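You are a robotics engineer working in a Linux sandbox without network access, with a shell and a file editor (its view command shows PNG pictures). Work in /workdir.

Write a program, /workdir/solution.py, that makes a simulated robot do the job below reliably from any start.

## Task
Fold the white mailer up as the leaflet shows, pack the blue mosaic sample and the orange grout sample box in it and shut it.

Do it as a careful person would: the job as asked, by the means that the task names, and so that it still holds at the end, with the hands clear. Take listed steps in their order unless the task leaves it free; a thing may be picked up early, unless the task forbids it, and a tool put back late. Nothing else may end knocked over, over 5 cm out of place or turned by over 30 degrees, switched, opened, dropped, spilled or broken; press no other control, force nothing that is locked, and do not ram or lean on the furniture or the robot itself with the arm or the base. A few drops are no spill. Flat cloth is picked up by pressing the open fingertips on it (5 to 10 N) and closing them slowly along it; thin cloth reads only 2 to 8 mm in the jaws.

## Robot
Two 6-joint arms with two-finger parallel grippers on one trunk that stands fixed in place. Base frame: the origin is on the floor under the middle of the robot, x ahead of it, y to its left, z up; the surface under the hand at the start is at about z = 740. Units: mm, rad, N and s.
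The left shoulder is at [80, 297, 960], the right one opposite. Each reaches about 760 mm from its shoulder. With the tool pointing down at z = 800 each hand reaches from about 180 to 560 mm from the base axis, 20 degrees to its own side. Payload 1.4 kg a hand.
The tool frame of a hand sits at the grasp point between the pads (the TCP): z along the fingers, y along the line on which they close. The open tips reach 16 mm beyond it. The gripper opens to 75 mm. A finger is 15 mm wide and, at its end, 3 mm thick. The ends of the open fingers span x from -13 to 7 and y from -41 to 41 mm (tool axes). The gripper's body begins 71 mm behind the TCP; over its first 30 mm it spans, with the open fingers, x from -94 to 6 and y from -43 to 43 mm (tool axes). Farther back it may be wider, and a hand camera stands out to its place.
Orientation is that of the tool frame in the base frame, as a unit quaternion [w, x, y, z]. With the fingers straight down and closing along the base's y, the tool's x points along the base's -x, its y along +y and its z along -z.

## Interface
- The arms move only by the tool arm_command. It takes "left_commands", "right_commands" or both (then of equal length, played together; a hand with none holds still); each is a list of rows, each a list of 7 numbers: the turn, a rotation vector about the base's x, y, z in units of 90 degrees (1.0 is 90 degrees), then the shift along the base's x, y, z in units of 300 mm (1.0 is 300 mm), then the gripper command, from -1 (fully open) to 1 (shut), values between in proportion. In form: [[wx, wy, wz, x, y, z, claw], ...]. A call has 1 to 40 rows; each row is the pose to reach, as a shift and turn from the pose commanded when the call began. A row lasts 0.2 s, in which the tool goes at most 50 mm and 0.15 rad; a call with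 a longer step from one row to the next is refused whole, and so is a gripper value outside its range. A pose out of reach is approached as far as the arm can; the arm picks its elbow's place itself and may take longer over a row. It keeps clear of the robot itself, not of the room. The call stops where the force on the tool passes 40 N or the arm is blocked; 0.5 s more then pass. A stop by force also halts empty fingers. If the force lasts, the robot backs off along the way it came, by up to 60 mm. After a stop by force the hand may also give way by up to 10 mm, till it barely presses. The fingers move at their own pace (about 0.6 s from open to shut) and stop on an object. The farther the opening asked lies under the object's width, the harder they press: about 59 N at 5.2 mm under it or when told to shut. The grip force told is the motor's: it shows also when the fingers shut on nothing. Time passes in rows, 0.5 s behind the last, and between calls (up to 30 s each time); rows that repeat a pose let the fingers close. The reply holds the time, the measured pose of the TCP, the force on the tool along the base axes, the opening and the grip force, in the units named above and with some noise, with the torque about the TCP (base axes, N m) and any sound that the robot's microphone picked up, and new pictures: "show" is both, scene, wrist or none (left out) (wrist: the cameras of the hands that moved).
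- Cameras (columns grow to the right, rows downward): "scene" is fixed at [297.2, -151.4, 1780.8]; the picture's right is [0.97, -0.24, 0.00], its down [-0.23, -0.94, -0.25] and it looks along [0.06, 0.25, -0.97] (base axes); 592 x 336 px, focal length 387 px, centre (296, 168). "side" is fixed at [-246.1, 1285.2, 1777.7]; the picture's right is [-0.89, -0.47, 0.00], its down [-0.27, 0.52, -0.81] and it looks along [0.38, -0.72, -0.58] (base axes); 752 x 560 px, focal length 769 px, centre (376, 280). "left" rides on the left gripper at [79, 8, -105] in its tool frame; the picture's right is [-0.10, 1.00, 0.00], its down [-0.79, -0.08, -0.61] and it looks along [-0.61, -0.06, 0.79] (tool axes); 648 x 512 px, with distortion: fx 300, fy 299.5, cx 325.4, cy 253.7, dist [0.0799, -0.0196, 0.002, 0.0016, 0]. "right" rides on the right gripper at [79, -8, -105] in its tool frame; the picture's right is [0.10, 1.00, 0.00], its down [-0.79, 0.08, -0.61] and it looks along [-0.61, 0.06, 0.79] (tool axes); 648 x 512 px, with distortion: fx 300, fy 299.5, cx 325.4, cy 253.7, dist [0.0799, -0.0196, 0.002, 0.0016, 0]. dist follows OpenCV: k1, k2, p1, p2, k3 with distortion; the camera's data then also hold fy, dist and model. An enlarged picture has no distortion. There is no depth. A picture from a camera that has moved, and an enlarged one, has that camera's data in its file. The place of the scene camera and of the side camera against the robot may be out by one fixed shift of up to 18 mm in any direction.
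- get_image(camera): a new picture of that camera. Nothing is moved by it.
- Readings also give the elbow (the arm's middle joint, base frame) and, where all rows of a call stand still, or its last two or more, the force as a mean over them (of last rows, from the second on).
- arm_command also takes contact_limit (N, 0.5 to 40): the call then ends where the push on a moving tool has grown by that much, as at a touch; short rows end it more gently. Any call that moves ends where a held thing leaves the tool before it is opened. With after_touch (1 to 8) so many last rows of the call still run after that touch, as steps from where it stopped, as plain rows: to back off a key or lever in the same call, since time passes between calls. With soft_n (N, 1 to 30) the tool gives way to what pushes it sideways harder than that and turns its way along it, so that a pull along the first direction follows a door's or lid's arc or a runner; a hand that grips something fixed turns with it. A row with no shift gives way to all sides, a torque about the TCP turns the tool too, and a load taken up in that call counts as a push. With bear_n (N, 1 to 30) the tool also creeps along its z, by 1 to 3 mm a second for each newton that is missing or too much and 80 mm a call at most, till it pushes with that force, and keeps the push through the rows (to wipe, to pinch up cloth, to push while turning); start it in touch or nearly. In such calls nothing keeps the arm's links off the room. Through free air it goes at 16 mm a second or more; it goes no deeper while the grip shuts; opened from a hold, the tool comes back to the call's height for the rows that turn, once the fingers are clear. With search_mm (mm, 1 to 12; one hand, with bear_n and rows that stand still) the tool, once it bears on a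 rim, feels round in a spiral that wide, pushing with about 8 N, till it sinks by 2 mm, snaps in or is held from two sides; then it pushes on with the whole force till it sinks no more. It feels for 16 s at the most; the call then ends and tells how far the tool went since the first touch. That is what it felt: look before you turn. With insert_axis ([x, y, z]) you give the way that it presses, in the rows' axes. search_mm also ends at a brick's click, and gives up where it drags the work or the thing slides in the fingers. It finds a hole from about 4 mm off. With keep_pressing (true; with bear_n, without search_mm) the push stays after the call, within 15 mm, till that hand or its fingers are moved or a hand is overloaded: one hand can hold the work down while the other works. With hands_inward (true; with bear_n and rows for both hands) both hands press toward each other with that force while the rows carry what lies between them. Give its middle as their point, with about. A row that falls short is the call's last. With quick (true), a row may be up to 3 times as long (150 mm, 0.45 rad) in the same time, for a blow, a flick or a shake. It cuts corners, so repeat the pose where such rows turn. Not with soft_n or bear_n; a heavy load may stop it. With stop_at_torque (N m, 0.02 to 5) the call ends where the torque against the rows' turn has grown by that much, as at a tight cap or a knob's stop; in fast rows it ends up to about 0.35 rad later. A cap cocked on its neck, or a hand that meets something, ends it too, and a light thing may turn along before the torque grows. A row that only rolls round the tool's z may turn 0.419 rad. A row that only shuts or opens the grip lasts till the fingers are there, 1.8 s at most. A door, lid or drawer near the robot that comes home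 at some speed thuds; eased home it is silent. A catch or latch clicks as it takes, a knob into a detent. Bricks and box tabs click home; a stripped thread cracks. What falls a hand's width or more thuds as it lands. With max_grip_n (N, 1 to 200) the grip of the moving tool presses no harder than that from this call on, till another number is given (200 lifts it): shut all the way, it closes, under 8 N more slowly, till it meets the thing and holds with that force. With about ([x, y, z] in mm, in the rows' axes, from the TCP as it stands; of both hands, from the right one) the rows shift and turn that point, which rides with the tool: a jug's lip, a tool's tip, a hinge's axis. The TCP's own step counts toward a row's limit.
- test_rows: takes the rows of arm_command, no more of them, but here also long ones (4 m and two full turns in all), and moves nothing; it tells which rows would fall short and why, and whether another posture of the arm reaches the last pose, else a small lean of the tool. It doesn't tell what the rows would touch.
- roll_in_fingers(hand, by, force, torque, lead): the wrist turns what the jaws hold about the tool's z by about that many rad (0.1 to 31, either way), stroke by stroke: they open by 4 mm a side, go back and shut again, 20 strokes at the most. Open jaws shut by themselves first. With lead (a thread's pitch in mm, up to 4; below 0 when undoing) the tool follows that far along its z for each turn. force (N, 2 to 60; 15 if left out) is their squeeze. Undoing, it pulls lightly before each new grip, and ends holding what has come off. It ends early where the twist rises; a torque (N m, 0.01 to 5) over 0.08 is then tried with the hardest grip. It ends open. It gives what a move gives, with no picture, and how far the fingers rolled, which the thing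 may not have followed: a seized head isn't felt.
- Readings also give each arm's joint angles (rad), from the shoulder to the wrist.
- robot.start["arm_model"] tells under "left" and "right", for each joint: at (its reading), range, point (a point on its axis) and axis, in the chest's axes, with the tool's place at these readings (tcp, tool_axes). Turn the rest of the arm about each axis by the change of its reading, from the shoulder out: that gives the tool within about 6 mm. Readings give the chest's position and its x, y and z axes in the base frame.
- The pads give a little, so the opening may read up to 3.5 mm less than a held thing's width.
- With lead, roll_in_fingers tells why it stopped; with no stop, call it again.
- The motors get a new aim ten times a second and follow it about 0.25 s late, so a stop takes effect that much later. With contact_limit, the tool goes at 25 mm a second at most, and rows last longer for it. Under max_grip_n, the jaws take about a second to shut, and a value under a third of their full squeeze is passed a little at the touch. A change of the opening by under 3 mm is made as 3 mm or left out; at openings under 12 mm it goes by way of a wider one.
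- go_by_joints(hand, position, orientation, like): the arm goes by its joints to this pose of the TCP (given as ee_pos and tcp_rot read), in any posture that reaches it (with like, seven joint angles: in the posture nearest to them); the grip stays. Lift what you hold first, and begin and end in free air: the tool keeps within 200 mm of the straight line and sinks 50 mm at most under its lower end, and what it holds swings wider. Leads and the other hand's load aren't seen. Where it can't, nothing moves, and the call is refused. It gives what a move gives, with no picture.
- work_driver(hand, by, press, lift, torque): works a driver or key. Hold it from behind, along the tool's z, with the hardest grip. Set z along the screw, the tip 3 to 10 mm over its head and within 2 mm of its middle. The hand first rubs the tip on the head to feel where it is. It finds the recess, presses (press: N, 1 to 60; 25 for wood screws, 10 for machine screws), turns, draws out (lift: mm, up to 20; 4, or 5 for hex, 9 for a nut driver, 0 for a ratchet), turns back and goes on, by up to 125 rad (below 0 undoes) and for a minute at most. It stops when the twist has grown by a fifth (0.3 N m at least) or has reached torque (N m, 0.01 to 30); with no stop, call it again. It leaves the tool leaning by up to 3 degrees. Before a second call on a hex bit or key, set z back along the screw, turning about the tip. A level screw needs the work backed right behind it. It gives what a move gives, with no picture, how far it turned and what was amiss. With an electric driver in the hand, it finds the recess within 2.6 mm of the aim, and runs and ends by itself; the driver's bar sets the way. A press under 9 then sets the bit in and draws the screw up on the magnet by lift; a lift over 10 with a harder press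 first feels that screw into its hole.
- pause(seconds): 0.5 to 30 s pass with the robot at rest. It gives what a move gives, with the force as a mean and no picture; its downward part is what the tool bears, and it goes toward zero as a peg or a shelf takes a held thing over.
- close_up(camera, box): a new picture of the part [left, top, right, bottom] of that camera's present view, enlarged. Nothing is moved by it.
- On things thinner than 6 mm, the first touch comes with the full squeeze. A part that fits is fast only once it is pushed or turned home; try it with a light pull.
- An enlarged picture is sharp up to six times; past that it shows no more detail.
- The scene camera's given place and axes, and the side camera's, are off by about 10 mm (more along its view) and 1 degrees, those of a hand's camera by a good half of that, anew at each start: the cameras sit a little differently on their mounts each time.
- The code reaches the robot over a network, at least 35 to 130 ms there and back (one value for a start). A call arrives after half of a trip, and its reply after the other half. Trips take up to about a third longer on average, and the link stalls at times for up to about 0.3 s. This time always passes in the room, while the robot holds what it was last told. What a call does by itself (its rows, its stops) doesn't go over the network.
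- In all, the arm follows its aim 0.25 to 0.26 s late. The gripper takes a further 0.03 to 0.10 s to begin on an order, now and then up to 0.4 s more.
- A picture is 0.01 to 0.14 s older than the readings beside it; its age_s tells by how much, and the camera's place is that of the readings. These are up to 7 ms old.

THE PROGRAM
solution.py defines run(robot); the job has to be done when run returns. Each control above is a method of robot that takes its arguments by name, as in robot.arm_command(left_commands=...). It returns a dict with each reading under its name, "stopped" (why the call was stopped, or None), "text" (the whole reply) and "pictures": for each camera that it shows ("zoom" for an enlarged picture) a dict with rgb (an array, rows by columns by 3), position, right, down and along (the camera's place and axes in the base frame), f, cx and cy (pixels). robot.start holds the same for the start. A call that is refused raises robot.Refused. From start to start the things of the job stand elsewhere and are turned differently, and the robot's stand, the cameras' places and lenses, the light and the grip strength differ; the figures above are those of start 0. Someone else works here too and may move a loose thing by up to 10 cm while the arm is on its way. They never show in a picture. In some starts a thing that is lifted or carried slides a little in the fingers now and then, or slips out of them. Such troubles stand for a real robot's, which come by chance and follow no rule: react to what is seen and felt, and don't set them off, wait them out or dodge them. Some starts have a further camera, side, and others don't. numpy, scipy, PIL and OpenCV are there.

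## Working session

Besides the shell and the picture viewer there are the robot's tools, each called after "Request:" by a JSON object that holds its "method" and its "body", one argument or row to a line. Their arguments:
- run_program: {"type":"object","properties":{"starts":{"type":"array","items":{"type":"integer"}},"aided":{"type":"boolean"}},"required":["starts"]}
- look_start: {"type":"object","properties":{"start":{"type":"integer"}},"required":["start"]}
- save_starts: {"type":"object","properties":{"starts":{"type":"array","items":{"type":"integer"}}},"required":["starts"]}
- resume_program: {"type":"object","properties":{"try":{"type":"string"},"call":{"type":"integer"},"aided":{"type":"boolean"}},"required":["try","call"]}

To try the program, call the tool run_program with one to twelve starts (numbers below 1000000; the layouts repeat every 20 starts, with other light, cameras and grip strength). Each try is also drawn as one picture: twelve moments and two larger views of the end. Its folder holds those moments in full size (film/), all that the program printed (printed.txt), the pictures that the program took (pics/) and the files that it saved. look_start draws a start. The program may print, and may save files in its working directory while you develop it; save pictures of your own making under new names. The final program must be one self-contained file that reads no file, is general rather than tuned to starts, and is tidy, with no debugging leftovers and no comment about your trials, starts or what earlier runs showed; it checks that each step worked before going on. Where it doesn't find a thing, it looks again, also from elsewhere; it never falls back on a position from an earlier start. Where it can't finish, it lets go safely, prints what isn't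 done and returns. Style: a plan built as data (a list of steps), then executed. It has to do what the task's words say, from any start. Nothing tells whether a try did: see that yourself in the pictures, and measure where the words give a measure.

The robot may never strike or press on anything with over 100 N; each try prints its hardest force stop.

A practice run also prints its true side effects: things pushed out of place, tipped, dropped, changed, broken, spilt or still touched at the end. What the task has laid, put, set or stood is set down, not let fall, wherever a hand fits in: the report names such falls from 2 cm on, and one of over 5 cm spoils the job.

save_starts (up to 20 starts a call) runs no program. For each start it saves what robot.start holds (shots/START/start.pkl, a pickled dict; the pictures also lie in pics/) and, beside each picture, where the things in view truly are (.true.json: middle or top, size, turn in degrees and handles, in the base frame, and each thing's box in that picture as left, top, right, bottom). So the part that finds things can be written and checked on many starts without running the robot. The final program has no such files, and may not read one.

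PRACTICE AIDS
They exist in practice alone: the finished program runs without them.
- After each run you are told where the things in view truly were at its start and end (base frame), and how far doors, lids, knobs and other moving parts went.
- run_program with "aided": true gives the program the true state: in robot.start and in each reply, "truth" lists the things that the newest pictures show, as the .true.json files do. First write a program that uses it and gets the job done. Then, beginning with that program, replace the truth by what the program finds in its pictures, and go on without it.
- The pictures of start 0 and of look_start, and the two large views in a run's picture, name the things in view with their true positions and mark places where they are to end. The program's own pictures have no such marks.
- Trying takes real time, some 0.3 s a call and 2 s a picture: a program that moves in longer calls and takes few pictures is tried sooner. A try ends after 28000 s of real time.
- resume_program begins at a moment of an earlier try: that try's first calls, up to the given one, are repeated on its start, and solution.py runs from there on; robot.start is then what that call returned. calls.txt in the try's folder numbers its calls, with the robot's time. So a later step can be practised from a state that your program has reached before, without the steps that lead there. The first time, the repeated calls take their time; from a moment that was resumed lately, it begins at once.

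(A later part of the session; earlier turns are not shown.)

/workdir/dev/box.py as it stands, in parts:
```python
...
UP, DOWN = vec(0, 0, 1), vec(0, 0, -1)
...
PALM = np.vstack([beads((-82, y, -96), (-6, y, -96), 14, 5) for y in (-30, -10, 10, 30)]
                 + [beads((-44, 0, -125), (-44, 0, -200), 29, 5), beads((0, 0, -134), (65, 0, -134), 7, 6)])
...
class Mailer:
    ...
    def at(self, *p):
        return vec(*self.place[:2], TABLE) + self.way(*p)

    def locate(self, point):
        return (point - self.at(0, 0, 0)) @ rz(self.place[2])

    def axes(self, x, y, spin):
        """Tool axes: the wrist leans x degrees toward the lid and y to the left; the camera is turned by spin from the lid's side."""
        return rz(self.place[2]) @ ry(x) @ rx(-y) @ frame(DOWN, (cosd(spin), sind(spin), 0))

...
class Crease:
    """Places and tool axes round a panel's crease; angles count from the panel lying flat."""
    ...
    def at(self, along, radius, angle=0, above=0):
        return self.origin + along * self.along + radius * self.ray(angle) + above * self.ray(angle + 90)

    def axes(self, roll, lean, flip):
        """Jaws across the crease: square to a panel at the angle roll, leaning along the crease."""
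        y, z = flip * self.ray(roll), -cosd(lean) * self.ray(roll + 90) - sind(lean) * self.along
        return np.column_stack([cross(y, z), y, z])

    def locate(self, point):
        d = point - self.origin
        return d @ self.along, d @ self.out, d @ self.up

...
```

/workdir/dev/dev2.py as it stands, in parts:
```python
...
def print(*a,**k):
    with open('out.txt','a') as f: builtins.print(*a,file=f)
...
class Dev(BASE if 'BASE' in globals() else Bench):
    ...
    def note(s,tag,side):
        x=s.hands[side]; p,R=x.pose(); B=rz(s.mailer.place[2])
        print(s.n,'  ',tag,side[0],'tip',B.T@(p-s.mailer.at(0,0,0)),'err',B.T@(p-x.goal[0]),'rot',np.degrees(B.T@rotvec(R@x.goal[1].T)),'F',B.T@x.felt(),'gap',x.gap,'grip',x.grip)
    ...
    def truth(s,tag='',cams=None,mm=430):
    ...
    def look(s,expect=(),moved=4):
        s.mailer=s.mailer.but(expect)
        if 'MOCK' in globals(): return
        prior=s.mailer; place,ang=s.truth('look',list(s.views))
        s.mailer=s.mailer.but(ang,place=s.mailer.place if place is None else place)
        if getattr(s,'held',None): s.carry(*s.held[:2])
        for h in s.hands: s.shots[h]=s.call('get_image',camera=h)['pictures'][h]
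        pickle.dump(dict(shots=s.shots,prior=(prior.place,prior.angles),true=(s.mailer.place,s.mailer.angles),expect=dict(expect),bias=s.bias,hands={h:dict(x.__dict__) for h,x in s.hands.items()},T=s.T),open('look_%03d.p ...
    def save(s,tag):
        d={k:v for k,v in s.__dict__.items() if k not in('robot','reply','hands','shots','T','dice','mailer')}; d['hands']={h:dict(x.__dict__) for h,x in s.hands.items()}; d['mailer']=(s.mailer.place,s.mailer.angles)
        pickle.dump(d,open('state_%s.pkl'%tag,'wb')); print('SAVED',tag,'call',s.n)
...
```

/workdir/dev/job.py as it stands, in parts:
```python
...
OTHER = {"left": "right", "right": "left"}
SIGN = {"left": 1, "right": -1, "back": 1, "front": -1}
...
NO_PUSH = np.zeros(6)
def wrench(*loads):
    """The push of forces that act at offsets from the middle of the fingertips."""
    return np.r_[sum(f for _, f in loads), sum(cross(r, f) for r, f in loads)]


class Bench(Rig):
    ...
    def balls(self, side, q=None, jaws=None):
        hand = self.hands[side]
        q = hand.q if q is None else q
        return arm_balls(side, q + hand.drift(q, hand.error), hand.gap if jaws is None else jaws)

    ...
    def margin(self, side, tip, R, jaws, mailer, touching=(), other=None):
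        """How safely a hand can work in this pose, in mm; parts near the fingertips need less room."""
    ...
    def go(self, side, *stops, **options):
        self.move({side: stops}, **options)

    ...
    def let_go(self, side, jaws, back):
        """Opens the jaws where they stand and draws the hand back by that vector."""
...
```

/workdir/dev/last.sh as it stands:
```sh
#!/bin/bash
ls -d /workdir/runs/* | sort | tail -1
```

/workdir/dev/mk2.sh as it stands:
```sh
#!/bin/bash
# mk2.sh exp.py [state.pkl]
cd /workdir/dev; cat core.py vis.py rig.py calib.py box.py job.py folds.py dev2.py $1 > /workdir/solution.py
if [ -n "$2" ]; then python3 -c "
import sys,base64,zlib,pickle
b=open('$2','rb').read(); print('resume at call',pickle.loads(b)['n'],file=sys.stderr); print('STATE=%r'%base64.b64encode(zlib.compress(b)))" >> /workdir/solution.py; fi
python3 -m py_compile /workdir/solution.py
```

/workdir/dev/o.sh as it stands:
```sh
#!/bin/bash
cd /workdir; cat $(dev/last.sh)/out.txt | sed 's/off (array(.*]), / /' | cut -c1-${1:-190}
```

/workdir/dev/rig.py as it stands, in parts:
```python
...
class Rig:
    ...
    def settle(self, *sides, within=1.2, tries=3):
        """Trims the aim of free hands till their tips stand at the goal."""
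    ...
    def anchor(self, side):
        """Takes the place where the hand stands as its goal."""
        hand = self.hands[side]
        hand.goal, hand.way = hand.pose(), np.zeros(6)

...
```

```bash
cd /workdir/dev; cat > x1.py <<'E'
def exp(g):
    def rep(t,s): g.note(t,s); _,a=g.truth('',['scene']); return a.get(s+' top',0)>84
    s='left'; h=g.hands[s]; g.anchor(s); tip,R=h.goal; c=Crease(g.mailer,s+' outer'); a0,o0,u0=c.locate(tip)
    g.go(s,(tip-75*R[:,2],),step=20)
    g.look()
    c=Crease(g.mailer,s+' outer')
    R0=c.axes(0,-20,SIGN[s]); p=c.at(-8,-5,0,67)
    print(g.margin(s,p,R0,0,g.mailer,['left top','left inner','left outer'],g.balls('right')))
    g.go(s,(p+18*UP,R0,0),rest=3); g.settle(s); g.go(s,(p+4*UP,)); g.settle(s); rep('above',s)
    for d in (5,10,15,20,26):
        g.go(s,(p,None,None,d*DOWN),rest=2)
        if rep('roof %d'%d,s): break
    g.truth('pressed',mm=200)
    g.let_go(s,0,40*UP); rep('off',s)
    g.truth('end',mm=200); g.save('j')
E
./mk2.sh x1.py ../runs/061_start3/state_i.pkl
```

```text
resume at call 391
```

Request:
{"method": "resume_program", "body": {
  "try": "061_start3",
  "call": 391,
  "aided": true
}}

```text
start 3: the program ran to its end; ended at 492 s after 27 calls; force stops 0; side effects: sample mailer right side is still touched; sample mailer right inner is still touched; picture: runs/063_start3/film.png
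truly, at the start (base frame, mm): white mailer middle [397.0, 145.0, 741.0], turned -91.0 degrees; blue mosaic sample middle [439.0, -185.0, 760.0], turned -83.0 degrees; white mailer inside top [401.0, 145.0, 743.0], turned -91.0 degrees; orange grout sample box middle [528.0, -176.0, 761.0], turned -88.0 degrees; white mailer front wall middle [302.0, 147.0, 741.0], turned to 0.0 degrees (shut 90.0, open 0.0); white mailer left front ear middle [305.0, 275.0, 741.0], turned to -0.0 degrees (shut 90.0, open 0.0); white mailer left outer wall middle [400.0, 280.0, 741.0], turned to 0.0 degrees (shut 90.0, open 0.0); white mailer left wall top middle [400.0, 314.0, 741.0], turned to 0.0 degrees (shut 90.0, open 0.0); white mailer back wall middle [493.0, 143.0, 741.0], turned to -0.0 degrees (shut 90.0, open 0.0); white mailer left back ear middle [494.0, 271.0, 741.0], turned to 0.0 degrees (shut 90.0, open 0.0); white mailer right front ear middle [300.0, 18.0, 741.0], turned to -0.0 degrees (shut 90.0, open 0.0); white mailer left inner wall middle [401.0, 349.0, 741.0], turned to 0.0 degrees (shut 90.0, open 0.0); white mailer right outer wall middle [394.0, 10.0, 741.0], turned to 0.0 degrees (shut 90.0, open 0.0); blue work shorts middle [514.0, -368.0, 772.0], its own corners (two of the hem, then the upper outer ends) [[554.0, -320.0, 741.0], [444.0, -340.0, 741.0], [427.0, -317.0, 766.0], [557.0, -277.0, 745.0]], the middle of its top edge [429.0, -360.0, 785.0], 20% lying open; white mailer right wall top middle [393.0, -25.0, 741.0], turned to 0.0 degrees (shut 90.0, open 0.0); white mailer right back ear middle [489.0, 14.0, 741.0], turned to 0.0 degrees (shut 90.0, open 0.0)
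truly, at the end (base frame, mm): white mailer middle [403.0, 227.0, 742.0], turned -74.0 degrees; blue mosaic sample middle [439.0, -185.0, 760.0], turned -83.0 degrees; white mailer inside top [406.0, 228.0, 743.0], turned -74.0 degrees; orange grout sample box middle [528.0, -176.0, 761.0], turned -88.0 degrees; white mailer right inner wall middle [429.0, 134.0, 776.0], turned to 112.5 degrees (shut 90.0, open 0.0); white mailer right outer wall middle [431.0, 128.0, 773.0], turned to 90.1 degrees (shut 90.0, open 0.0); white mailer right front ear middle [393.0, 120.0, 774.0], turned to 89.7 degrees (shut 90.0, open 0.0); white mailer right wall top middle [430.0, 131.0, 806.0], turned to 67.5 degrees (shut 90.0, open 0.0); white mailer right back ear middle [466.0, 141.0, 774.0], turned to 89.7 degrees (shut 90.0, open 0.0); white mailer left wall top middle [375.0, 323.0, 805.0], turned to 85.2 degrees (shut 90.0, open 0.0); white mailer left lid wing middle [442.0, 358.0, 868.0], turned to 0.1 degrees (shut 90.0, open 0.0); white mailer left inner wall middle [376.0, 320.0, 774.0], turned to 94.1 degrees (shut 90.0, open 0.0); white mailer left outer wall middle [374.0, 327.0, 773.0], turned to 89.5 degrees (shut 90.0, open 0.0); white mailer left front ear middle [338.0, 313.0, 774.0], turned to 89.5 degrees (shut 90.0, open 0.0); white mailer left back ear middle [411.0, 334.0, 774.0], turned to 89.5 degrees (shut 90.0, open 0.0); white mailer front wall middle [338.0, 209.0, 773.0], turned to 84.5 degrees (shut 90.0, open 0.0)
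truly, parts that move: white mailer front wall turns from 90 (shut) to 0 (open) degrees: 0 at the start, 0 to 84.5 on the way, 84.5 at the end; white mailer left front ear turns from 90 (shut) to 0 (open) degrees: -0 at the start, -0 to 91.1 on the way, 89.5 at the end; white mailer left outer wall turns from 90 (shut) to 0 (open) degrees: 0 at the start, 0 to 90.5 on the way, 89.5 at the end; white mailer left wall top turns from 90 (shut) to 0 (open) degrees: 0 at the start, 0 to 85.2 on the way, 85.2 at the end; white mailer back wall turns from 90 (shut) to 0 (open) degrees: -0 at the start, -0 to 85.6 on the way, 85.5 at the end; white mailer left back ear turns from 90 (shut) to 0 (open) degrees: 0 at the start, 0 to 91.2 on the way, 89.5 at the end; white mailer right front ear turns from 90 (shut) to 0 (open) degrees: -0 at the start, -0 to 90.9 on the way, 89.7 at the end; white mailer left inner wall turns from 90 (shut) to 0 (open) degrees: 0 at the start, 0 to 111.7 on the way, 94.1 at the end
```

```bash
cd /workdir; dev/o.sh 220
```

```text
394 t=0 look box [402.5 232.4  17.2]  742.0, 0) B=85.5 F=83.4 LBE=89.6 LFE=89.6 LI=108.4 LO=89.8 LT=70.6 RBE=89.6 RFE=89.6 RI=112.2 RO=90.0 RT=67.8
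(np.float64(19.658452034614438), 'left wing')
404    above l tip [-8.8 99.1 71.7] err [-0.8  1.1 -0.8] rot [0.3 0.3 0.2] F [-0.1  0.1  0.4] gap 0.0 grip 45.1
405 t=0  box [402.5 232.4  17.2]  742.0, 0) F=83.4 LBE=89.6 LFE=89.6 LI=108.0 LO=89.8 LT=71.0 RBE=89.7 RFE=89.7 RI=112.3 RO=90.1 RT=67.7
406    roof 5 l tip [-9.3 98.9 69.7] err [-1.3  0.9  1.2] rot [ 0.2  0.3 -0.3] F [  1.5  -0.7 -10.3] gap 0.0 grip 45.9
407 t=0  box [402.5 232.4  17.2]  742.0, 0) F=83.7 LBE=89.6 LFE=89.6 LI=102.2 LO=89.9 LT=77.0 RBE=89.6 RFE=89.7 RI=112.4 RO=90.1 RT=67.6
TEXT 408 ['heard: click, click'] None [-1.6, -0.5, 14.2] [-0.9, 0.6, -0.8]
408    roof 10 l tip [-8.6 99.1 69.2] err [-0.6  1.1  0.7] rot [ 0.1  0.1 -0.1] F [  1.1  -0.3 -14.3] gap 0.0 grip 45.5
409 t=0  box [402.5 232.4  17.2]  742.0, 0) F=84.0 LBE=89.6 LFE=89.7 LI=98.9 LO=89.9 LT=80.3 RBE=89.7 RFE=89.7 RI=112.4 RO=90.1 RT=67.6
410    roof 15 l tip [-8.2 98.  69.1] err [-0.2  0.   0.6] rot [ 0.1  0.  -0.2] F [  0.6   0.1 -16.5] gap 0.0 grip 45.0
411 t=0  box [402.5 232.4  17.2]  742.0, 0) F=84.3 LBE=89.6 LFE=89.7 LI=96.0 LO=89.9 LT=84.4 RBE=89.7 RFE=89.7 RI=112.5 RO=90.1 RT=67.5
413 t=0 pressed box [402.5 232.4  17.2]  742.0, 0) F=84.3 LBE=89.6 LFE=89.6 LI=95.7 LO=89.9 LT=84.7 RBE=89.7 RFE=89.7 RI=112.5 RO=90.1 RT=67.5
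415    off l tip [-10.3  98.2 109.9] err [-2.1  0.2  0.8] rot [-0.   0.1 -0.4] F [-1.  -0.3  3.8] gap 0.0 grip 45.5
416 t=0  box [403.5 232.4  17.2]  742.0, 0) F=84.4 LBE=89.5 LFE=89.5 LI=94.1 LO=89.5 LT=85.2 RBE=89.7 RFE=89.7 RI=112.4 RO=90.1 RT=67.5
418 t=0 end box [403.5 232.4  17.2]  742.0, 0) F=84.5 LBE=89.5 LFE=89.5 LI=94.1 LO=89.5 LT=85.2 RBE=89.7 RFE=89.7 RI=112.5 RO=90.1 RT=67.5
SAVED j call 418
```

```bash
cd /workdir/dev
cat > x1.py <<'E'
def exp(g):
    def rep(t,s): g.note(t,s); _,a=g.truth('',['scene']); return a.get(s+' top',0)>86
    g.look()
    for s,lean,F in (('right',-47,8),('left',-47,6)):
        h=g.hands[s]; g.anchor(s); tip,R=h.goal; c=Crease(g.mailer,s+' outer'); a0,o0,u0=c.locate(tip); print(a0,o0,u0)
        p=c.at(16,o0,0,21); R0=c.axes(0,lean,SIGN[s])
        print(g.margin(s,p-10*UP,R0,10,g.mailer,[s+' '+n for n in('top','inner','outer','front ear','back ear')]+['floor'],g.balls(OTHER[s])))
        g.go(s,(None,None,15,NO_PUSH),rest=1,max_grip_n=200)
        g.go(s,(p,R0),step=10,turn=4); g.settle(s); rep('moved',s)
        g.go(s,(None,None,0),rest=6,max_grip_n=F); rep('shut',s)
        for d,z in ((8,4),(13,7),(19,8),(25,8)):
            g.go(s,(p-z*UP,None,None,wrench((c.along*-50,d*DOWN))),rest=1)
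            if rep('push %d'%d,s): break
        g.truth('pressed',mm=300)
        g.anchor(s); g.go(s,(None,None,None,2*DOWN),rest=1); g.anchor(s); g.go(s,(None,None,22,NO_PUSH),rest=2,max_grip_n=200); rep('open',s)
        g.go(s,(None,None,0),rest=4,max_grip_n=30); rep('hold',s)
    g.truth('end'); g.save('i')
E
./mk2.sh x1.py ../runs/058_start3/state_h.pkl
```

```text
resume at call 355
```

Request:
{"method": "resume_program", "body": {
  "try": "058_start3",
  "call": 355,
  "aided": true
}}

```text
start 3: the program ran to its end; ended at 484 s after 52 calls; force stops 0; side effects: sample mailer right side is still touched; sample mailer right inner is still touched; sample mailer left side is still touched; sample mailer left inner is still touched; sample mailer right roll is still touched; picture: runs/064_start3/film.png
truly, at the start (base frame, mm): white mailer middle [397.0, 145.0, 741.0], turned -91.0 degrees; blue mosaic sample middle [439.0, -185.0, 760.0], turned -83.0 degrees; white mailer inside top [401.0, 145.0, 743.0], turned -91.0 degrees; orange grout sample box middle [528.0, -176.0, 761.0], turned -88.0 degrees; white mailer front wall middle [302.0, 147.0, 741.0], turned to 0.0 degrees (shut 90.0, open 0.0); white mailer left front ear middle [305.0, 275.0, 741.0], turned to -0.0 degrees (shut 90.0, open 0.0); white mailer left outer wall middle [400.0, 280.0, 741.0], turned to 0.0 degrees (shut 90.0, open 0.0); white mailer left wall top middle [400.0, 314.0, 741.0], turned to 0.0 degrees (shut 90.0, open 0.0); white mailer back wall middle [493.0, 143.0, 741.0], turned to -0.0 degrees (shut 90.0, open 0.0); white mailer left back ear middle [494.0, 271.0, 741.0], turned to 0.0 degrees (shut 90.0, open 0.0); white mailer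 right front ear middle [300.0, 18.0, 741.0], turned to -0.0 degrees (shut 90.0, open 0.0); white mailer left inner wall middle [401.0, 349.0, 741.0], turned to 0.0 degrees (shut 90.0, open 0.0); white mailer right outer wall middle [394.0, 10.0, 741.0], turned to 0.0 degrees (shut 90.0, open 0.0); blue work shorts middle [514.0, -368.0, 772.0], its own corners (two of the hem, then the upper outer ends) [[554.0, -320.0, 741.0], [444.0, -340.0, 741.0], [427.0, -317.0, 766.0], [557.0, -277.0, 745.0]], the middle of its top edge [429.0, -360.0, 785.0], 20% lying open; white mailer right wall top middle [393.0, -25.0, 741.0], turned to 0.0 degrees (shut 90.0, open 0.0); white mailer right back ear middle [489.0, 14.0, 741.0], turned to 0.0 degrees (shut 90.0, open 0.0)
truly, at the end (base frame, mm): white mailer middle [406.0, 225.0, 742.0], turned -74.0 degrees; blue mosaic sample middle [439.0, -185.0, 760.0], turned -83.0 degrees; orange grout sample box middle [528.0, -176.0, 761.0], turned -88.0 degrees; white mailer left outer wall middle [378.0, 325.0, 773.0], turned to 89.6 degrees (shut 90.0, open 0.0); white mailer left inner wall middle [380.0, 319.0, 774.0], turned to 91.0 degrees (shut 90.0, open 0.0); white mailer right outer wall middle [434.0, 126.0, 773.0], turned to 89.7 degrees (shut 90.0, open 0.0); white mailer right inner wall middle [432.0, 132.0, 775.0], turned to 100.8 degrees (shut 90.0, open 0.0); white mailer right back ear middle [469.0, 139.0, 773.0], turned to 89.6 degrees (shut 90.0, open 0.0); white mailer right wall top middle [433.0, 129.0, 805.0], turned to 79.5 degrees (shut 90.0, open 0.0); white mailer left wall top middle [379.0, 322.0, 805.0], turned to 89.5 degrees (shut 90.0, open 0.0); white mailer left front ear middle [343.0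, 312.0, 774.0], turned to 89.5 degrees (shut 90.0, open 0.0); white mailer right front ear middle [397.0, 119.0, 774.0], turned to 89.6 degrees (shut 90.0, open 0.0); white mailer back wall middle [470.0, 243.0, 773.0], turned to 86.8 degrees (shut 90.0, open 0.0); white mailer right lid wing middle [506.0, 133.0, 868.0], turned to 1.2 degrees (shut 90.0, open 0.0); white mailer left lid wing middle [444.0, 356.0, 868.0], turned to 0.1 degrees (shut 90.0, open 0.0); white mailer front wall middle [342.0, 208.0, 773.0], turned to 85.2 degrees (shut 90.0, open 0.0)
truly, parts that move: white mailer front wall turns from 90 (shut) to 0 (open) degrees: 0 at the start, 0 to 85.2 on the way, 85.2 at the end; white mailer left front ear turns from 90 (shut) to 0 (open) degrees: -0 at the start, -0 to 89.9 on the way, 89.5 at the end; white mailer left outer wall turns from 90 (shut) to 0 (open) degrees: 0 at the start, 0 to 90.3 on the way, 89.6 at the end; white mailer left wall top turns from 90 (shut) to 0 (open) degrees: 0 at the start, 0 to 90.3 on the way, 89.5 at the end; white mailer back wall turns from 90 (shut) to 0 (open) degrees: -0 at the start, -0 to 86.8 on the way, 86.8 at the end; white mailer left back ear turns from 90 (shut) to 0 (open) degrees: 0 at the start, 0 to 89.9 on the way, 89.5 at the end; white mailer right front ear turns from 90 (shut) to 0 (open) degrees: -0 at the start, -0 to 89.9 on the way, 89.6 at the end; white mailer left inner wall turns from 90 (shut) to 0 (open) degrees: 0 at the start, 0 to 111.8 on the way, 91 at the end
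```

```bash
cd /workdir; dev/o.sh 220
```

```text
357 t=0 look box [403.5 230.4  17.2]  742.0, 0) B=85.6 F=83.4 LBE=89.9 LFE=89.9 LI=111.7 LO=90.3 LT=68.3 RBE=89.6 RFE=89.6 RI=111.3 RO=90.0 RT=68.7
-2.133324066453328 -4.386118077199369 22.87887354931138
(np.float64(-0.36599855965687844), 'right top')
364    moved r tip [ 16.5 -96.1  23.1] err [0.5 2.5 0.6] rot [ 0.4 -0.1  0.3] F [ 1.3 -0.9 -1.5] gap 14.7 grip 0.5
365 t=0  box [403.5 230.4  18.2]  741.0, 0) B=85.6 F=83.3 LBE=89.8 LFE=89.9 LI=111.8 LO=90.3 LT=68.3 RBE=89.5 RFE=89.5 RI=103.4 RO=89.5 RT=70.3
366    shut r tip [ 16.3 -98.9  23.1] err [ 0.3 -0.3  0.6] rot [-0.1 -0.2 -0. ] F [-0.7 -0.4  0.5] gap 9.1 grip 8.8
367 t=0  box [403.5 231.4  18.2]  741.0, 0) B=85.6 F=83.3 LBE=89.9 LFE=89.9 LI=111.7 LO=90.3 LT=68.3 RBE=89.6 RFE=89.6 RI=110.9 RO=90.0 RT=69.1
368    push 8 r tip [ 16.5 -98.4  23.1] err [0.5 0.2 4.6] rot [-0.2 -0.4  0. ] F [  3.1   1.  -10.1] gap 9.1 grip 10.0
369 t=0  box [403.5 230.4  18.2]  741.0, 0) B=85.6 F=83.3 LBE=89.9 LFE=89.9 LI=111.7 LO=90.3 LT=68.3 RBE=89.6 RFE=89.6 RI=110.8 RO=90.0 RT=69.2
370    push 13 r tip [ 17.6 -98.   20.6] err [1.6 0.6 5.1] rot [-0.6 -0.4 -0.1] F [  3.8   1.2 -14.4] gap 9.1 grip 9.6
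371 t=0  box [403.5 231.4  18.2]  741.0, 0) B=85.6 F=83.4 LBE=89.9 LFE=89.9 LI=111.7 LO=90.3 LT=68.3 RBE=89.8 RFE=89.9 RI=109.7 RO=90.2 RT=70.3
372    push 19 r tip [ 17.6 -98.6  20.7] err [ 1.6 -0.   6.2] rot [-0.7 -0.5 -0. ] F [  5.    1.  -20.5] gap 9.1 grip 9.7
373 t=0  box [403.5 231.4  18.2]  741.0, 0) B=85.6 F=83.5 LBE=89.8 LFE=89.9 LI=111.7 LO=90.3 LT=68.3 RBE=89.7 RFE=89.7 RI=107.5 RO=90.1 RT=72.6
374    push 25 r tip [ 16.9 -99.7  18.9] err [ 0.9 -1.1  4.4] rot [-0.7 -0.5 -0.3] F [  4.    0.4 -23.7] gap 9.1 grip 10.2
375 t=0  box [403.5 230.4  18.2]  741.0, 0) B=85.6 F=83.7 LBE=89.8 LFE=89.9 LI=111.7 LO=90.3 LT=68.3 RBE=89.6 RFE=89.6 RI=103.1 RO=89.9 RT=77.1
377 t=0 pressed box [403.5 230.4  18.2]  741.0, 0) B=85.6 F=83.7 LBE=89.8 LFE=89.9 LI=111.7 LO=90.3 LT=68.3 RBE=89.6 RFE=89.6 RI=102.5 RO=89.8 RT=77.8
379    open r tip [ 17.2 -97.8  19.6] err [0.2 0.8 0.8] rot [ 0.4 -0.1 -0.4] F [ 1.5  0.3 -2. ] gap 22.2 grip 0.1
380 t=0  box [403.5 230.4  18.2]  741.0, 0) B=85.6 F=83.9 LBE=89.9 LFE=89.9 LI=111.7 LO=90.3 LT=68.3 RBE=89.5 RFE=89.6 RI=100.0 RO=89.6 RT=79.3
381    hold r tip [ 17.6 -99.   19.4] err [ 0.6 -0.4  0.6] rot [-0.2 -0.2  0.1] F [ 0.9  0.5 -1.5] gap 8.8 grip 34.6
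382 t=0  box [403.5 231.4  18.2]  741.0, 0) B=85.6 F=83.9 LBE=89.9 LFE=89.9 LI=111.7 LO=90.3 LT=68.3 RBE=89.6 RFE=89.9 RI=100.5 RO=89.8 RT=79.8
-9.164885860936678 -2.7977626001523648 21.59782501941072
(np.float64(-1.0745439965669963), 'left top')
387    moved l tip [17.6 99.2 24. ] err [ 1.6 -1.   1.5] rot [ 0.  -0.4 -0.2] F [ 1.2  0.2 -2.1] gap 15.0 grip 0.0
388 t=0  box [406.5 231.4  17.2]  742.0, 0) B=85.6 LBE=89.6 LFE=89.6 LI=107.6 LO=89.7 LT=69.6 RBE=89.6 RFE=89.5 RI=100.7 RO=89.7 RT=79.7
389    shut l tip [ 17.7 101.7  23.5] err [1.7 1.5 1. ] rot [ 0.3 -0.4  0.3] F [ 3.1 -0.3 -4.8] gap 9.1 grip 9.6
390 t=0  box [407.5 230.4  17.2]  742.0, 0) B=85.6 LBE=89.6 LFE=89.6 LI=110.5 LO=90.0 LT=69.5 RBE=89.6 RFE=89.6 RI=100.7 RO=89.7 RT=79.7
391    push 8 l tip [ 18.6 100.9  20.9] err [2.6 0.7 2.4] rot [-0.1 -1.3  0.2] F [-0.9 -0.6 -6.2] gap 9.4 grip 6.2
392 t=0  box [407.5 230.4  17.2]  741.0, 0) B=85.6 LBE=89.6 LFE=89.6 LI=101.6 LO=89.7 LT=78.7 RBE=89.5 RFE=89.5 RI=100.7 RO=89.7 RT=79.6
TEXT 393 ['heard: click, click'] None [-5.8, 0.3, 20.9] [2.1, 0.9, -0.2]
393    push 13 l tip [18.2 99.7 18.9] err [ 2.2 -0.5  3.4] rot [ 0.  -0.9 -0.1] F [  4.2  -0.6 -14.7] gap 9.4 grip 6.2
394 t=0  box [406.5 230.4  16.2]  741.0, 0) B=85.6 LBE=89.6 LFE=89.7 LI=98.5 LO=89.8 LT=81.9 RBE=89.5 RFE=89.5 RI=100.8 RO=89.7 RT=79.6
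395    push 19 l tip [ 17.8 100.2  18.2] err [1.8 0.  3.7] rot [-0.  -0.8  0.1] F [  5.6  -0.6 -16.9] gap 9.4 grip 6.3
396 t=0  box [406.5 230.4  16.2]  741.0, 0) B=85.6 LBE=89.6 LFE=89.6 LI=94.8 LO=89.7 LT=85.6 RBE=89.5 RFE=89.5 RI=100.8 RO=89.7 RT=79.5
397    push 25 l tip [ 18.2 101.5  17.4] err [2.2 1.3 2.9] rot [ 0.1 -0.7  0.3] F [  3.1  -0.8 -13.4] gap 9.4 grip 6.2
398 t=0  box [406.5 230.4  16.2]  741.0, 0) B=85.7 LBE=89.5 LFE=89.5 LI=90.1 LO=89.6 LT=90.3 RBE=89.5 RFE=89.5 RI=100.8 RO=89.7 RT=79.5
400 t=0 pressed box [406.5 230.4  16.2]  741.0, 0) B=85.7 LBE=89.5 LFE=89.5 LI=90.1 LO=89.6 LT=90.3 RBE=89.5 RFE=89.5 RI=100.8 RO=89.7 RT=79.5
402    open l tip [ 17.5 101.3  18. ] err [ 0.7 -1.4  0.5] rot [-0.1 -0.1 -0.2] F [-0.4 -0.2  0.2] gap 22.4 grip 0.1
403 t=0  box [406.5 230.4  17.2]  742.0, 0) B=86.5 LBE=89.5 LFE=89.5 LI=90.1 LO=89.5 LT=89.2 RBE=89.6 RFE=89.6 RI=100.8 RO=89.8 RT=79.5
404    hold l tip [ 17.8 101.9  18.2] err [ 0.9 -0.8  0.7] rot [-0.1 -0.2  0. ] F [ 0.8  0.4 -1.2] gap 8.6 grip 38.8
405 t=0  box [406.5 230.4  17.2]  742.0, 0) B=86.8 LBE=89.5 LFE=89.5 LI=91.0 LO=89.6 LT=89.5 RBE=89.6 RFE=89.6 RI=100.8 RO=89.7 RT=79.5
407 t=0 end box [406.5 230.4  17.2]  742.0, 0) B=86.8 LBE=89.5 LFE=89.5 LI=91.0 LO=89.6 LT=89.5 RBE=89.6 RFE=89.6 RI=100.8 RO=89.7 RT=79.5
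SAVED i call 407
```

```bash
cd /workdir; ls runs/064_start3/pics | grep -v json | tail -40 | tr '\n' ' '; sed -n '375,378p;398,402p' runs/064_start3/calls.txt | cut -c1-160; cat dev/mont.py; cat dev/pl.py dev/dp.py dev/dry2.py
```

```text
403_zoom.png 404_zoom.png 405_zoom.png 406_left.png 407_right.png 413_zoom.png 415_zoom.png 417_zoom.png 419_zoom.png 421_zoom.png 423_zoom.png 424_zoom.png 425_zoom.png 428_zoom.png 430_zoom.png 437_zoom.png 439_zoom.png 441_zoom.png 443_zoom.png 445_zoom.png 447_zoom.png 448_zoom.png 449_zoom.png 452_zoom.png 454_zoom.png 455_zoom.png 456_zoom.png 375 459.8 s close_up
376 459.9 s close_up
377 460.0 s close_up
378 462.2 s arm_command
398 478.8 s close_up
399 478.9 s close_up
400 479.0 s close_up
401 481.0 s arm_command
402 482.1 s arm_command
import sys,cv2,numpy as np,glob
# mont.py out cols width files...
out,cols,w=sys.argv[1],int(sys.argv[2]),int(sys.argv[3]); ims=[]
for f in sys.argv[4:]:
    im=cv2.imread(f); im=cv2.resize(im,(w,int(im.shape[0]*w/im.shape[1])),interpolation=cv2.INTER_AREA if w<im.shape[1] else cv2.INTER_CUBIC)
    cv2.putText(im,f.split('/')[-1][:-4],(4,14),0,0.45,(0,255,255),1); ims.append(im)
rows=[]
for i in range(0,len(ims),cols):
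    r=ims[i:i+cols]; h=max(x.shape[0] for x in r); R=np.zeros((h,w*cols,3),np.uint8)
    for k,x in enumerate(r): R[:x.shape[0],k*w:k*w+w]=x
    rows.append(R)
cv2.imwrite(out,np.vstack(rows))
# offline planning on the current code: exec(open('pl.py').read())
exec(''.join(open('/workdir/dev/'+f).read() for f in('core.py','vis.py','rig.py','calib.py','box.py','job.py','folds.py','draw.py')))
import pickle
np.set_printoptions(precision=1,suppress=True,linewidth=200)
class _F: start=pickle.load(open('/workdir/shots/3/start.pkl','rb'))
g=Bench(_F); g.leaflet=640
def bal(side,tip,R,jaws):
    q=g.hands[side].posture(tip,R); return g.balls(side,q,jaws) if slack(q)>=0 else None
def worst(side,poses,touch=(),other=None,floor=-1e9):
    w=(1e9,'')
    for p in poses:
        w=min(w,g.margin(side,*p,touch,other))
        if w[0]<floor: break
    return round(float(w[0]),1),w[1]
def pic(m,arms,az=150,el=28,text='',**k):
    return draw(m,{s:(g.hands[s].posture(t,R),j) for s,(t,R,j) in arms.items()},az,el,text=text,**k)
sh=lambda n:n.replace('left ','l ').replace('right ','r ')[:10]
def best(side,opts,poses,touch,other=None):
    b=(-999,'',None)
    for o in opts:
        r=worst(side,poses(*o),touch,other,b[0])
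        if r[0]>b[0]: b=(*r,o)
    return b
E4=lambda e,sides=('left','right'):{a+' '+b+' ear':e for a in sides for b in('front','back')}
exec(open('/workdir/dev/pl.py').read())
GRID=list(product(range(-60,61,15),range(-75,76,15),np.arange(67.5,293,22.5)))
def tip_on(m,name,along,radius,R,gap=0):
    c,a=Crease(m,name),m.angles[name]; way=c.ray(a+90); b=fingers(gap); b=b[b[:,2]>-5]
    return c.at(along,radius,a,-1.5)-way*((b[:,:3]@R.T)@way+b[:,3]).max()
def lead(m,name,tip,R,gap=0):
    b=fingers(gap); b=b[b[:,2]<-12]; return ((panel_distance(name,m.frames()[name],tip+b[:,:3]@R.T)-b[:,3])/-b[:,2]).min()
def dp(side,stages,touch,other=None,cap=18,grid=GRID,strict=None,show=True):
    """stages: list of (mailer, fn(R)->(tip,jaws)); strict: per stage name of panel where the tip must lead"""
    Rs=np.array([Mailer((0,0,0)).axes(*o) for o in grid]); D=np.degrees(np.arccos(np.clip((np.einsum('aij,bij->ab',Rs,Rs)-1)/2,-1,1)))
    T=np.where(D<33,0.002*D+1e-4*D*D,1e6); M=[]; W=[]
    for k,(m,fn) in enumerate(stages):
        fr=m.frames(); m.frames=lambda fr=fr:fr; row=[]; why=[]
        for R in Rs:
            R=rz(m.place[2])@R; tip,jaws=fn(R); v,w=g.margin(side,tip,R,jaws,m,touch,other)
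            if v>-10 and strict and strict[k]:
                v,w=min((v,w),(14+150*lead(m,strict[k],tip,R,jaws),'lead'))
            row.append(v); why.append(w)
        M.append(row); W.append(why)
    M=np.array(M); C=np.exp(np.clip((cap-M)/5,-1,12)); acc=C[0]; back=[]
    for c in C[1:]:
        t=acc[:,None]+T*10; back.append(t.argmin(0)); acc=t.min(0)+c
    p=[acc.argmin()]
    for b in back[::-1]: p.append(b[p[-1]])
    p=p[::-1]
    if show: print(' | '.join('%d,%d,%d:%.0f%s'%(*grid[i],M[k,i],'' if M[k,i]>=cap else sh(W[k][i])) for k,i in enumerate(p)))
    return [grid[i] for i in p]
def ear_stages(m,name,angles,h=16,r=45):
    sg=SIGN[name.split()[1]]
    return [(m.but({name:a}),lambda R,a=a:(tip_on(m.but({name:a}),name,sg*(64+h),r,R),0)) for a in angles]
# dry run of solution.py on an ideal robot. dry2.py [-v] [-d] [layout numbers]  (-d draws /tmp/m.png at each note)
import sys,os,importlib.util,numpy as np,time,pickle,json,glob
os.makedirs('/tmp/dry',exist_ok=True); os.chdir('/tmp/dry')
sp=importlib.util.spec_from_file_location('solution','/workdir/solution.py'); S=importlib.util.module_from_spec(sp); sp.loader.exec_module(S); S.MOCK=True
exec(open('/workdir/dev/draw.py').read(),S.__dict__)
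class Fake:
    start={}
    def __getattr__(s,n): return lambda **k: {'text':'','stopped':None,'pictures':{}}
class Any(float):
    __lt__=__gt__=__le__=__ge__=lambda s,o: s.ok
def send(g,aims,**o):
    g.n+=1; n=max(map(len,aims.values())); last={s:h.aim for s,h in g.hands.items()}; wp=wh=99; g.secs=getattr(g,'secs',0)+.6
    for k in range(n):
        nxt={s:(aims[s][min(k,len(aims[s])-1)][0] if s in aims else last[s]) for s in last}
        g.secs+=.2*max(S.rows_between(s,last[s],nxt[s]) for s in aims)
        m=1+int(max(np.abs(nxt[s]-last[s]).max() for s in last)/0.08)
        for t in np.arange(1,m+1)/m:
            B={s:S.arm_balls(s,last[s]+t*(nxt[s]-last[s]),g.hands[s].gap) for s in last}; a,b=B.values()
            wp=min(wp,min((S.block_distance(B[s][:,:3],(-100,-450,795),(160,450,860))-B[s][:,3]).min() for s in aims))
            wh=min(wh,(S.cdist(a[:,:3],b[:,:3])-a[:,None,3]-b[None,:,3]).min())
        last=nxt
    if wp<15 or wh<12: S.print('!! call',g.n,'platform %.0f hands %.0f'%(wp,wh))
    for s,a in aims.items():
        h=g.hands[s]; h.aim,h.jaws=a[-1]; h.gap=max(h.jaws,0); h.q=h.posture(*h.goal); h.aim=h.q.copy(); h.grip=12
        if h.jaws<=0:
            who=[f.function for f in __import__('inspect').stack(0)]; h.gap=next((v for k,v in S.MOCKGAP.items() if k in who),0); h.grip=50
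def touch(g,side,way,far,*a,**k):
    h=g.hands[side]; g.move({side:[(h.goal[0]+way*min(far,6),None)]}); return True
S.Rig.send=send; S.Rig.touch=touch
if not hasattr(S,'MOCKGAP'): S.MOCKGAP={}
S.MOCKGAP={'raise_wall':55,'take_wall':2.5,'slide':2.5,'pin':2.5,'hold_back':2.5,'roll_side':9,'pack':48,'shift':9,'hold_side':9,'bend_back_wall':2.5,**S.MOCKGAP}
ims=[]; note=S.Dev.note
def note2(g,tag,side):
    if '-v' in sys.argv: note(g,tag,side)
    if '-d' in sys.argv: ims.append(S.draw(g.mailer,{s:(h.q,h.gap) for s,h in g.hands.items()},*getattr(S,'VIEW',(150,28)),size=380,text=tag))
S.Dev.note=note2
for n in [int(a) for a in sys.argv[1:] if a[0]!='-'] or [3]:
    if os.path.exists('out.txt'): os.remove('out.txt')
    F=Fake(); F.start=pickle.load(open(f'/workdir/shots/{n}/start.pkl','rb'))
    F.start['truth']=[t for f in glob.glob(f'/workdir/shots/{n}/pics/*.true.json') for t in json.load(open(f))['things']]
    if hasattr(S,'STATE'): sys.modules['solution']=S
    t=time.time(); S.run(F); o=open('out.txt').read() if os.path.exists('out.txt') else ''
    if '-v' in sys.argv: print(o)
    else:
        ch=[l.split() for l in o.split('\n') if l.startswith('   choose')]
        print(n,'%.0fs'%(time.time()-t),' '.join(c[2]+(':'+''.join(c[3:5])[2:9].strip("',(") if int(c[2])<8 else '') for c in ch),[l for l in o.split('\n') if l.startswith('!!') or 'Error' in l or 'Trouble:' in l])
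if ims: S.sheet(ims[-20:],5 if len(ims)>8 else 4)
```

```bash
cd /workdir/runs/064_start3/pics; python3 ../../../dev/mont.py /tmp/m.png 2 700 424_zoom.png 425_zoom.png 448_zoom.png 449_zoom.png
```

```text
(no output)
```

View /tmp/m.png

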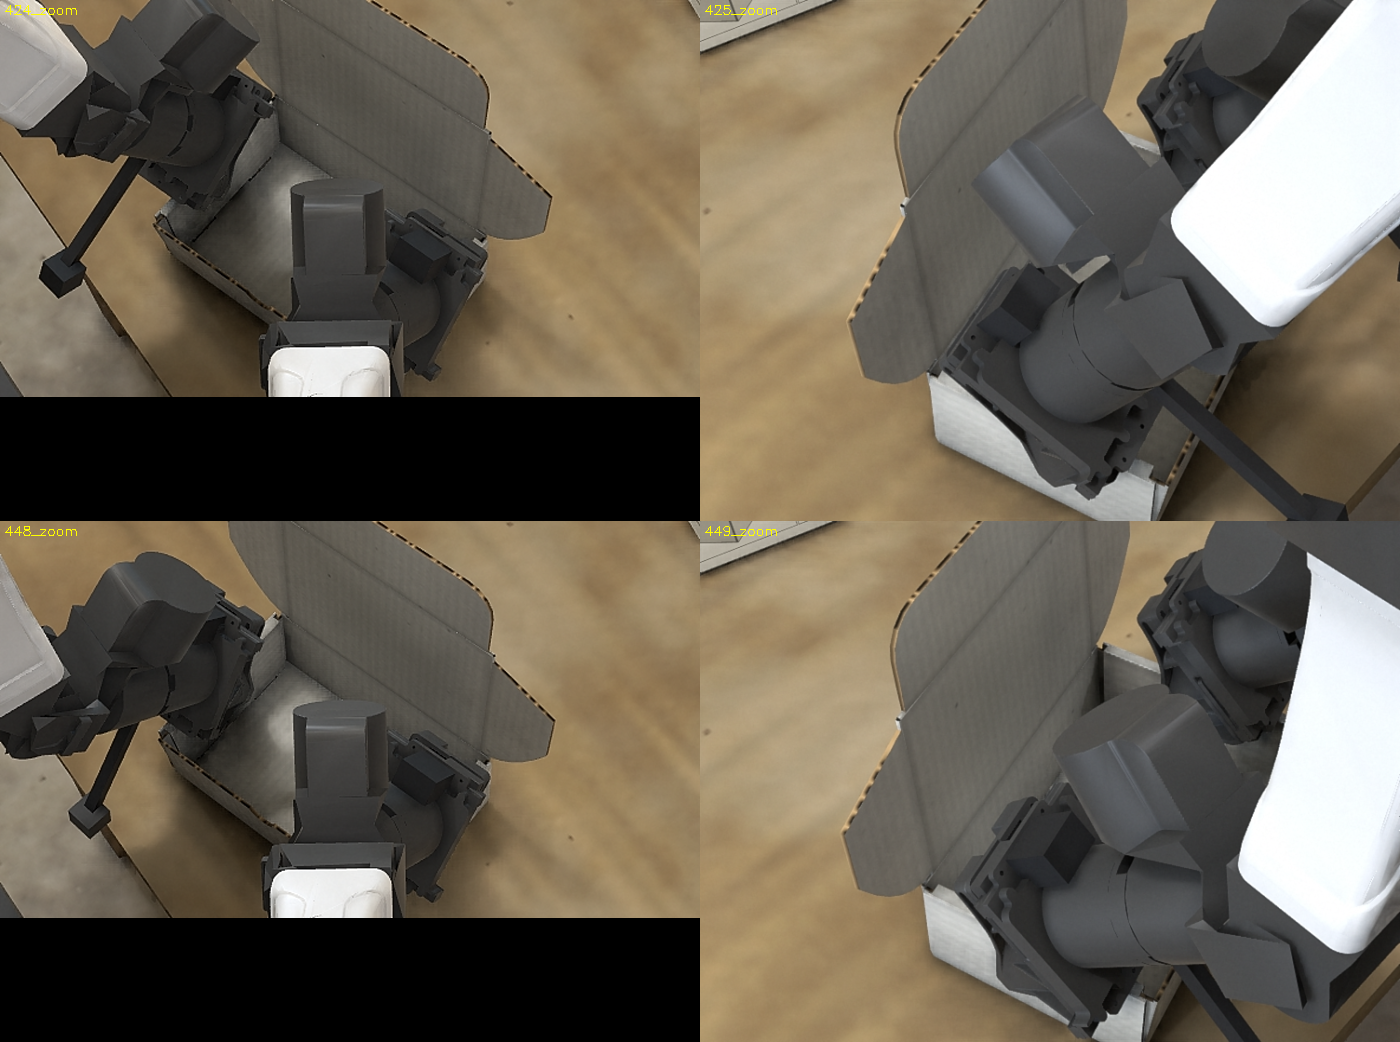

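```bash
cd /workdir; for r in 054 055 056 058; do echo "== $r"; sed -n '/^def exp/,/^STATE/p' runs/${r}_start3/solution.py | cut -c1-220 | grep -v STATE; done; cat dev/calib.py
```

```text
== 054
def exp(g):
    g.park('right')
    pinch_ear(g,'back'); raise_wall(g,'back',56,vec(438,275,-12)); g.save('a')
    bend_back_wall(g); g.save('b')
== 055
def exp(g):
        g.park('right')
        pinch_ear(g,'back'); raise_wall(g,'back',56,vec(438,275,-12)); g.save('a')
        bend_back_wall(g); g.save('b')
    g.park('right')
    pinch_ear(g,'front'); raise_wall(g,'front',42,vec(400,235,10)); g.save('c')
    take_wall(g,'right'); turn_wall(g,88,vec(395,225,0)); g.save('d')
    fold_ear(g,'left','back'); fold_ear(g,'left','front'); g.save('e')
    g.verbose=True
    roll_side(g,'left'); g.save('f')
== 056
def exp(g):
    fold_ear(g,'left','back'); fold_ear(g,'left','front'); stand_back_wall(g); g.save('e')
    g.verbose=True
    roll_side(g,'left'); g.save('f')
== 058
def exp(g):
    g.verbose=True
    roll_side(g,'left'); g.verbose=False; hold_side(g,'left'); slide(g,vec(395,255,-2)); g.look(); g.save('f')
    fold_ear(g,'right','back'); fold_ear(g,'right','front'); slide(g,vec(400,235,17)); g.look(); g.save('g')
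    g.verbose=True
    roll_side(g,'right'); g.save('h')


# ---------------------------------------------------------------- the flat blank as a calibration target

OUTLINE = [
    [(-126.7, 11), (-126.7, 100)], [(-124.5, 100), (-122.5, 135)], [(-122, 135), (-110, 159.5), (-70, 159.5)],
    [(-65.5, 160), (-65.5, 166.5)], [(-61.7, 168), (-58.2, 233.6), (-46, 233.6)], [(-21, 233.6), (21, 233.6)],
    [(46, 233.6), (58.2, 233.6), (61.7, 168)], [(65.5, 166.5), (65.5, 160)],
    [(70, 159.6), (110.2, 159.6), (122.5, 135)], [(123, 135), (125, 100)],
    [(131, 97.5), (135.2, 109.5), (147.5, 122.6), (165.8, 136.3), (183, 146), (227.5, 146), (245, 92)],
    [(254, 87.5), (290, 87.5)], [(309.5, 67), (309.5, 0)],
    [(46.8, 99), (20.5, 99), (20.5, 94.6), (46.8, 94.6), (46.8, 99)],
    [(-20.5, 99), (-46.8, 99), (-46.8, 94.6), (-20.5, 94.6), (-20.5, 99)]]
APEXES = np.array([[5.5, -38.7, -0.5], [5.5, 38.7, -0.5]])


def outline_points():
    points, normals = [], []
    for line in OUTLINE:
        for a, b in zip(np.array(line, float), np.array(line[1:], float)):
            length = np.linalg.norm(b - a)
            t = (b - a) / length
            for s in np.arange(1.5, length - 1.2, 3):
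                for m in (1, -1):
                    points.append([a[0] + s * t[0], m * (a[1] + s * t[1]), 3])
                    normals.append([-t[1], m * t[0], 0])
    return np.array(points), np.array(normals)


def fit_blank(pic, p, C, reaches=(34, 24, 14, 8, 4, 3)):
    """Refines a camera's pose (p, C) in the blank's frame; returns it with the count of matched edge points."""
    P, N = outline_points()
    blue = cv2.GaussianBlur(pic["rgb"][..., 2].astype(np.float32), (0, 0), 0.7)
    dark = (cv2.GaussianBlur(pic["rgb"].max(2), (0, 0), 1.5) < 60).astype(np.uint8)
    dark = cv2.dilate(cv2.morphologyEx(dark, cv2.MORPH_OPEN, np.ones((9, 9))), np.ones((11, 11)))
    size = vec(*blue.shape[::-1])
    index = np.arange(len(P))
    for reach in reaches:
        uv = project(pic, (P - p) @ C)
        along = project(pic, (P + np.cross(N, [0, 0, 0.5]) - p) @ C) - uv
        n = along[:, ::-1] * [1, -1] / (np.linalg.norm(along, axis=1)[:, None] + 1e-9)
        n *= np.sign(((project(pic, (P + 0.5 * N - p) @ C) - uv) * n).sum(1))[:, None]
        s = np.arange(-reach - 1, reach + 1.01, 0.5)
        line = uv[:, None] + s[None, :, None] * n[:, None]
        profile = sample(blue, line)
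        fall = (profile[:, :-2] - profile[:, 2:]) * (1 - sample(dark, line, 0)[:, 1:-1])
        k = np.clip(np.argmax(fall * (1 - 0.5 * (s[1:-1] / reach) ** 2), 1), 1, fall.shape[1] - 2)
        a, b, c = fall[index, k - 1], fall[index, k], fall[index, k + 1]
        found = uv + n * (s[1:-1][k] + 0.5 * np.clip(0.5 * (a - c) / np.minimum(a - 2 * b + c, -1e-3), -1, 1))[:, None]
        seen = ((P - p) @ C[:, 2] > 30) & (uv > 4).all(1) & (uv < size - 4).all(1) & (b > 6)

        def miss(x):
            return ((project(pic, (P - p - x[:3]) @ rot(x[3:] / 200) @ C) - found) * n).sum(1)

        for _ in range(4):
            r = miss(np.zeros(6))
            J = np.column_stack([(miss(e) - r) / 1e-3 for e in np.eye(6) * 1e-3])
            w = seen / (1 + (r / max(0.5, reach / 6)) ** 2) ** 2
            information = J.T @ (J * w[:, None])
            x = -np.linalg.solve(information + 0.01 * np.eye(6), J.T @ (w * r))
            p, C = p + x[:3], rot(x[3:] / 200) @ C
    good = seen & (np.abs(r) < 1.2)
    return p, C, information, good.sum(), good.sum() / max(seen.sum(), 1)


def find_apexes(pics):
    """Pixels of the two open fingertips, from pictures with changing backgrounds."""
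    steady = np.percentile([pic["rgb"][..., 2] for pic in pics], 85, axis=0).astype(np.float32)
    out = []
    for a, b in ((170, 328), (328, 490)):
        part = steady[150:300, a:b]
        level = (np.percentile(part[-25:], 5) + np.median(part[:30])) / 2
        big = cv2.resize(part, None, fx=8, fy=8, interpolation=cv2.INTER_CUBIC)
        _, labels, stats, _ = cv2.connectedComponentsWithStats((big < level).astype(np.uint8))
        v, u = np.nonzero(labels == 1 + np.argmax(stats[1:, 4]))
        out.append((a + (u[v < v.min() + 8].mean() + 0.5) / 8, 150 + v.min() / 8))
    return np.array(out)


def adjust(rig, shots, place):
    """Fits both arms' errors and the blank's place (x, y, heading) to the shots."""
    sides, n = list(shots), len(ERROR_PRIOR)
    apexes = {s: find_apexes([shot["pic"] for shot in shots[s]]) for s in sides if len(shots[s]) >= 3}

    def misfit(x, side):
        hand, error = rig.hands[side], ERROR_PRIOR + x[:n] * ERROR_SIGMA
        origin, B = vec(place[0] + x[n], place[1] + x[n + 1], TABLE), rz(place[2] + x[n + 2] / 4)
        lens_p, lens_C = hand.lens(error)
        out = [x[:n]]
        for shot in shots[side]:
            tip, R = hand.model(shot["q"], shot["lean"], error)
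            E = B.T @ R @ lens_C @ shot["C"].T
            out.append(shot["weight"] @ vec(*(B.T @ (tip + R @ lens_p - origin) - shot["p"]), 200 * E[2, 1], 200 * E[0, 2], 200 * E[1, 0]))
        if side in apexes:
            out.append(3 * (project(shots[side][0]["pic"], (APEXES - lens_p) @ lens_C) - apexes[side]).ravel())
        return np.concatenate(out)

    x = np.concatenate([(rig.hands[s].error - ERROR_PRIOR) / ERROR_SIGMA for s in sides] + [np.zeros(3)])
    for _ in range(4):
        H, g = np.diag([0.0] * (len(x) - 3) + [0.003] * 3), np.zeros(len(x))
        for k, s in enumerate(sides):
            own = np.r_[k * n:k * n + n, len(x) - 3:len(x)]
            r = misfit(x[own], s)
            J = np.column_stack([(misfit(x[own] + e, s) - r) / 1e-3 for e in np.eye(n + 3) * 1e-3])
            w = np.ones(len(r))
            w[n:] = 1 / np.sqrt(1 + (r[n:] / 2) ** 2)
            H[np.ix_(own, own)] += J.T @ (J * w[:, None])
            g[own] += J.T @ (w * r)
        x -= np.linalg.solve(H, g)
    for k, s in enumerate(sides):
        rig.hands[s].error = ERROR_PRIOR + x[k * n:k * n + n] * ERROR_SIGMA
        rig.hands[s].misfit = np.sqrt(np.mean(misfit(np.r_[x[k * n:k * n + n], x[-3:]], s)[n:] ** 2))
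    return place + x[-3:] * [1, 1, 0.25]


def shot_of(hand, pic, place):
    origin, B = vec(place[0], place[1], TABLE), rz(place[2])
    p, C = hand.camera()
    p, C, information, count, share = fit_blank(pic, B.T @ (p - origin), B.T @ C)
    if count < 100 or share < 0.6:
        return None
    spread = np.linalg.inv(information + 1e-4 * np.eye(6)) * 2 + np.diag([0.6] * 3 + [0.4] * 3) ** 2
    return dict(pic=pic, q=hand.q.copy(), lean=hand.lean(), p=p, C=C, weight=np.linalg.cholesky(np.linalg.inv(spread)).T)
```

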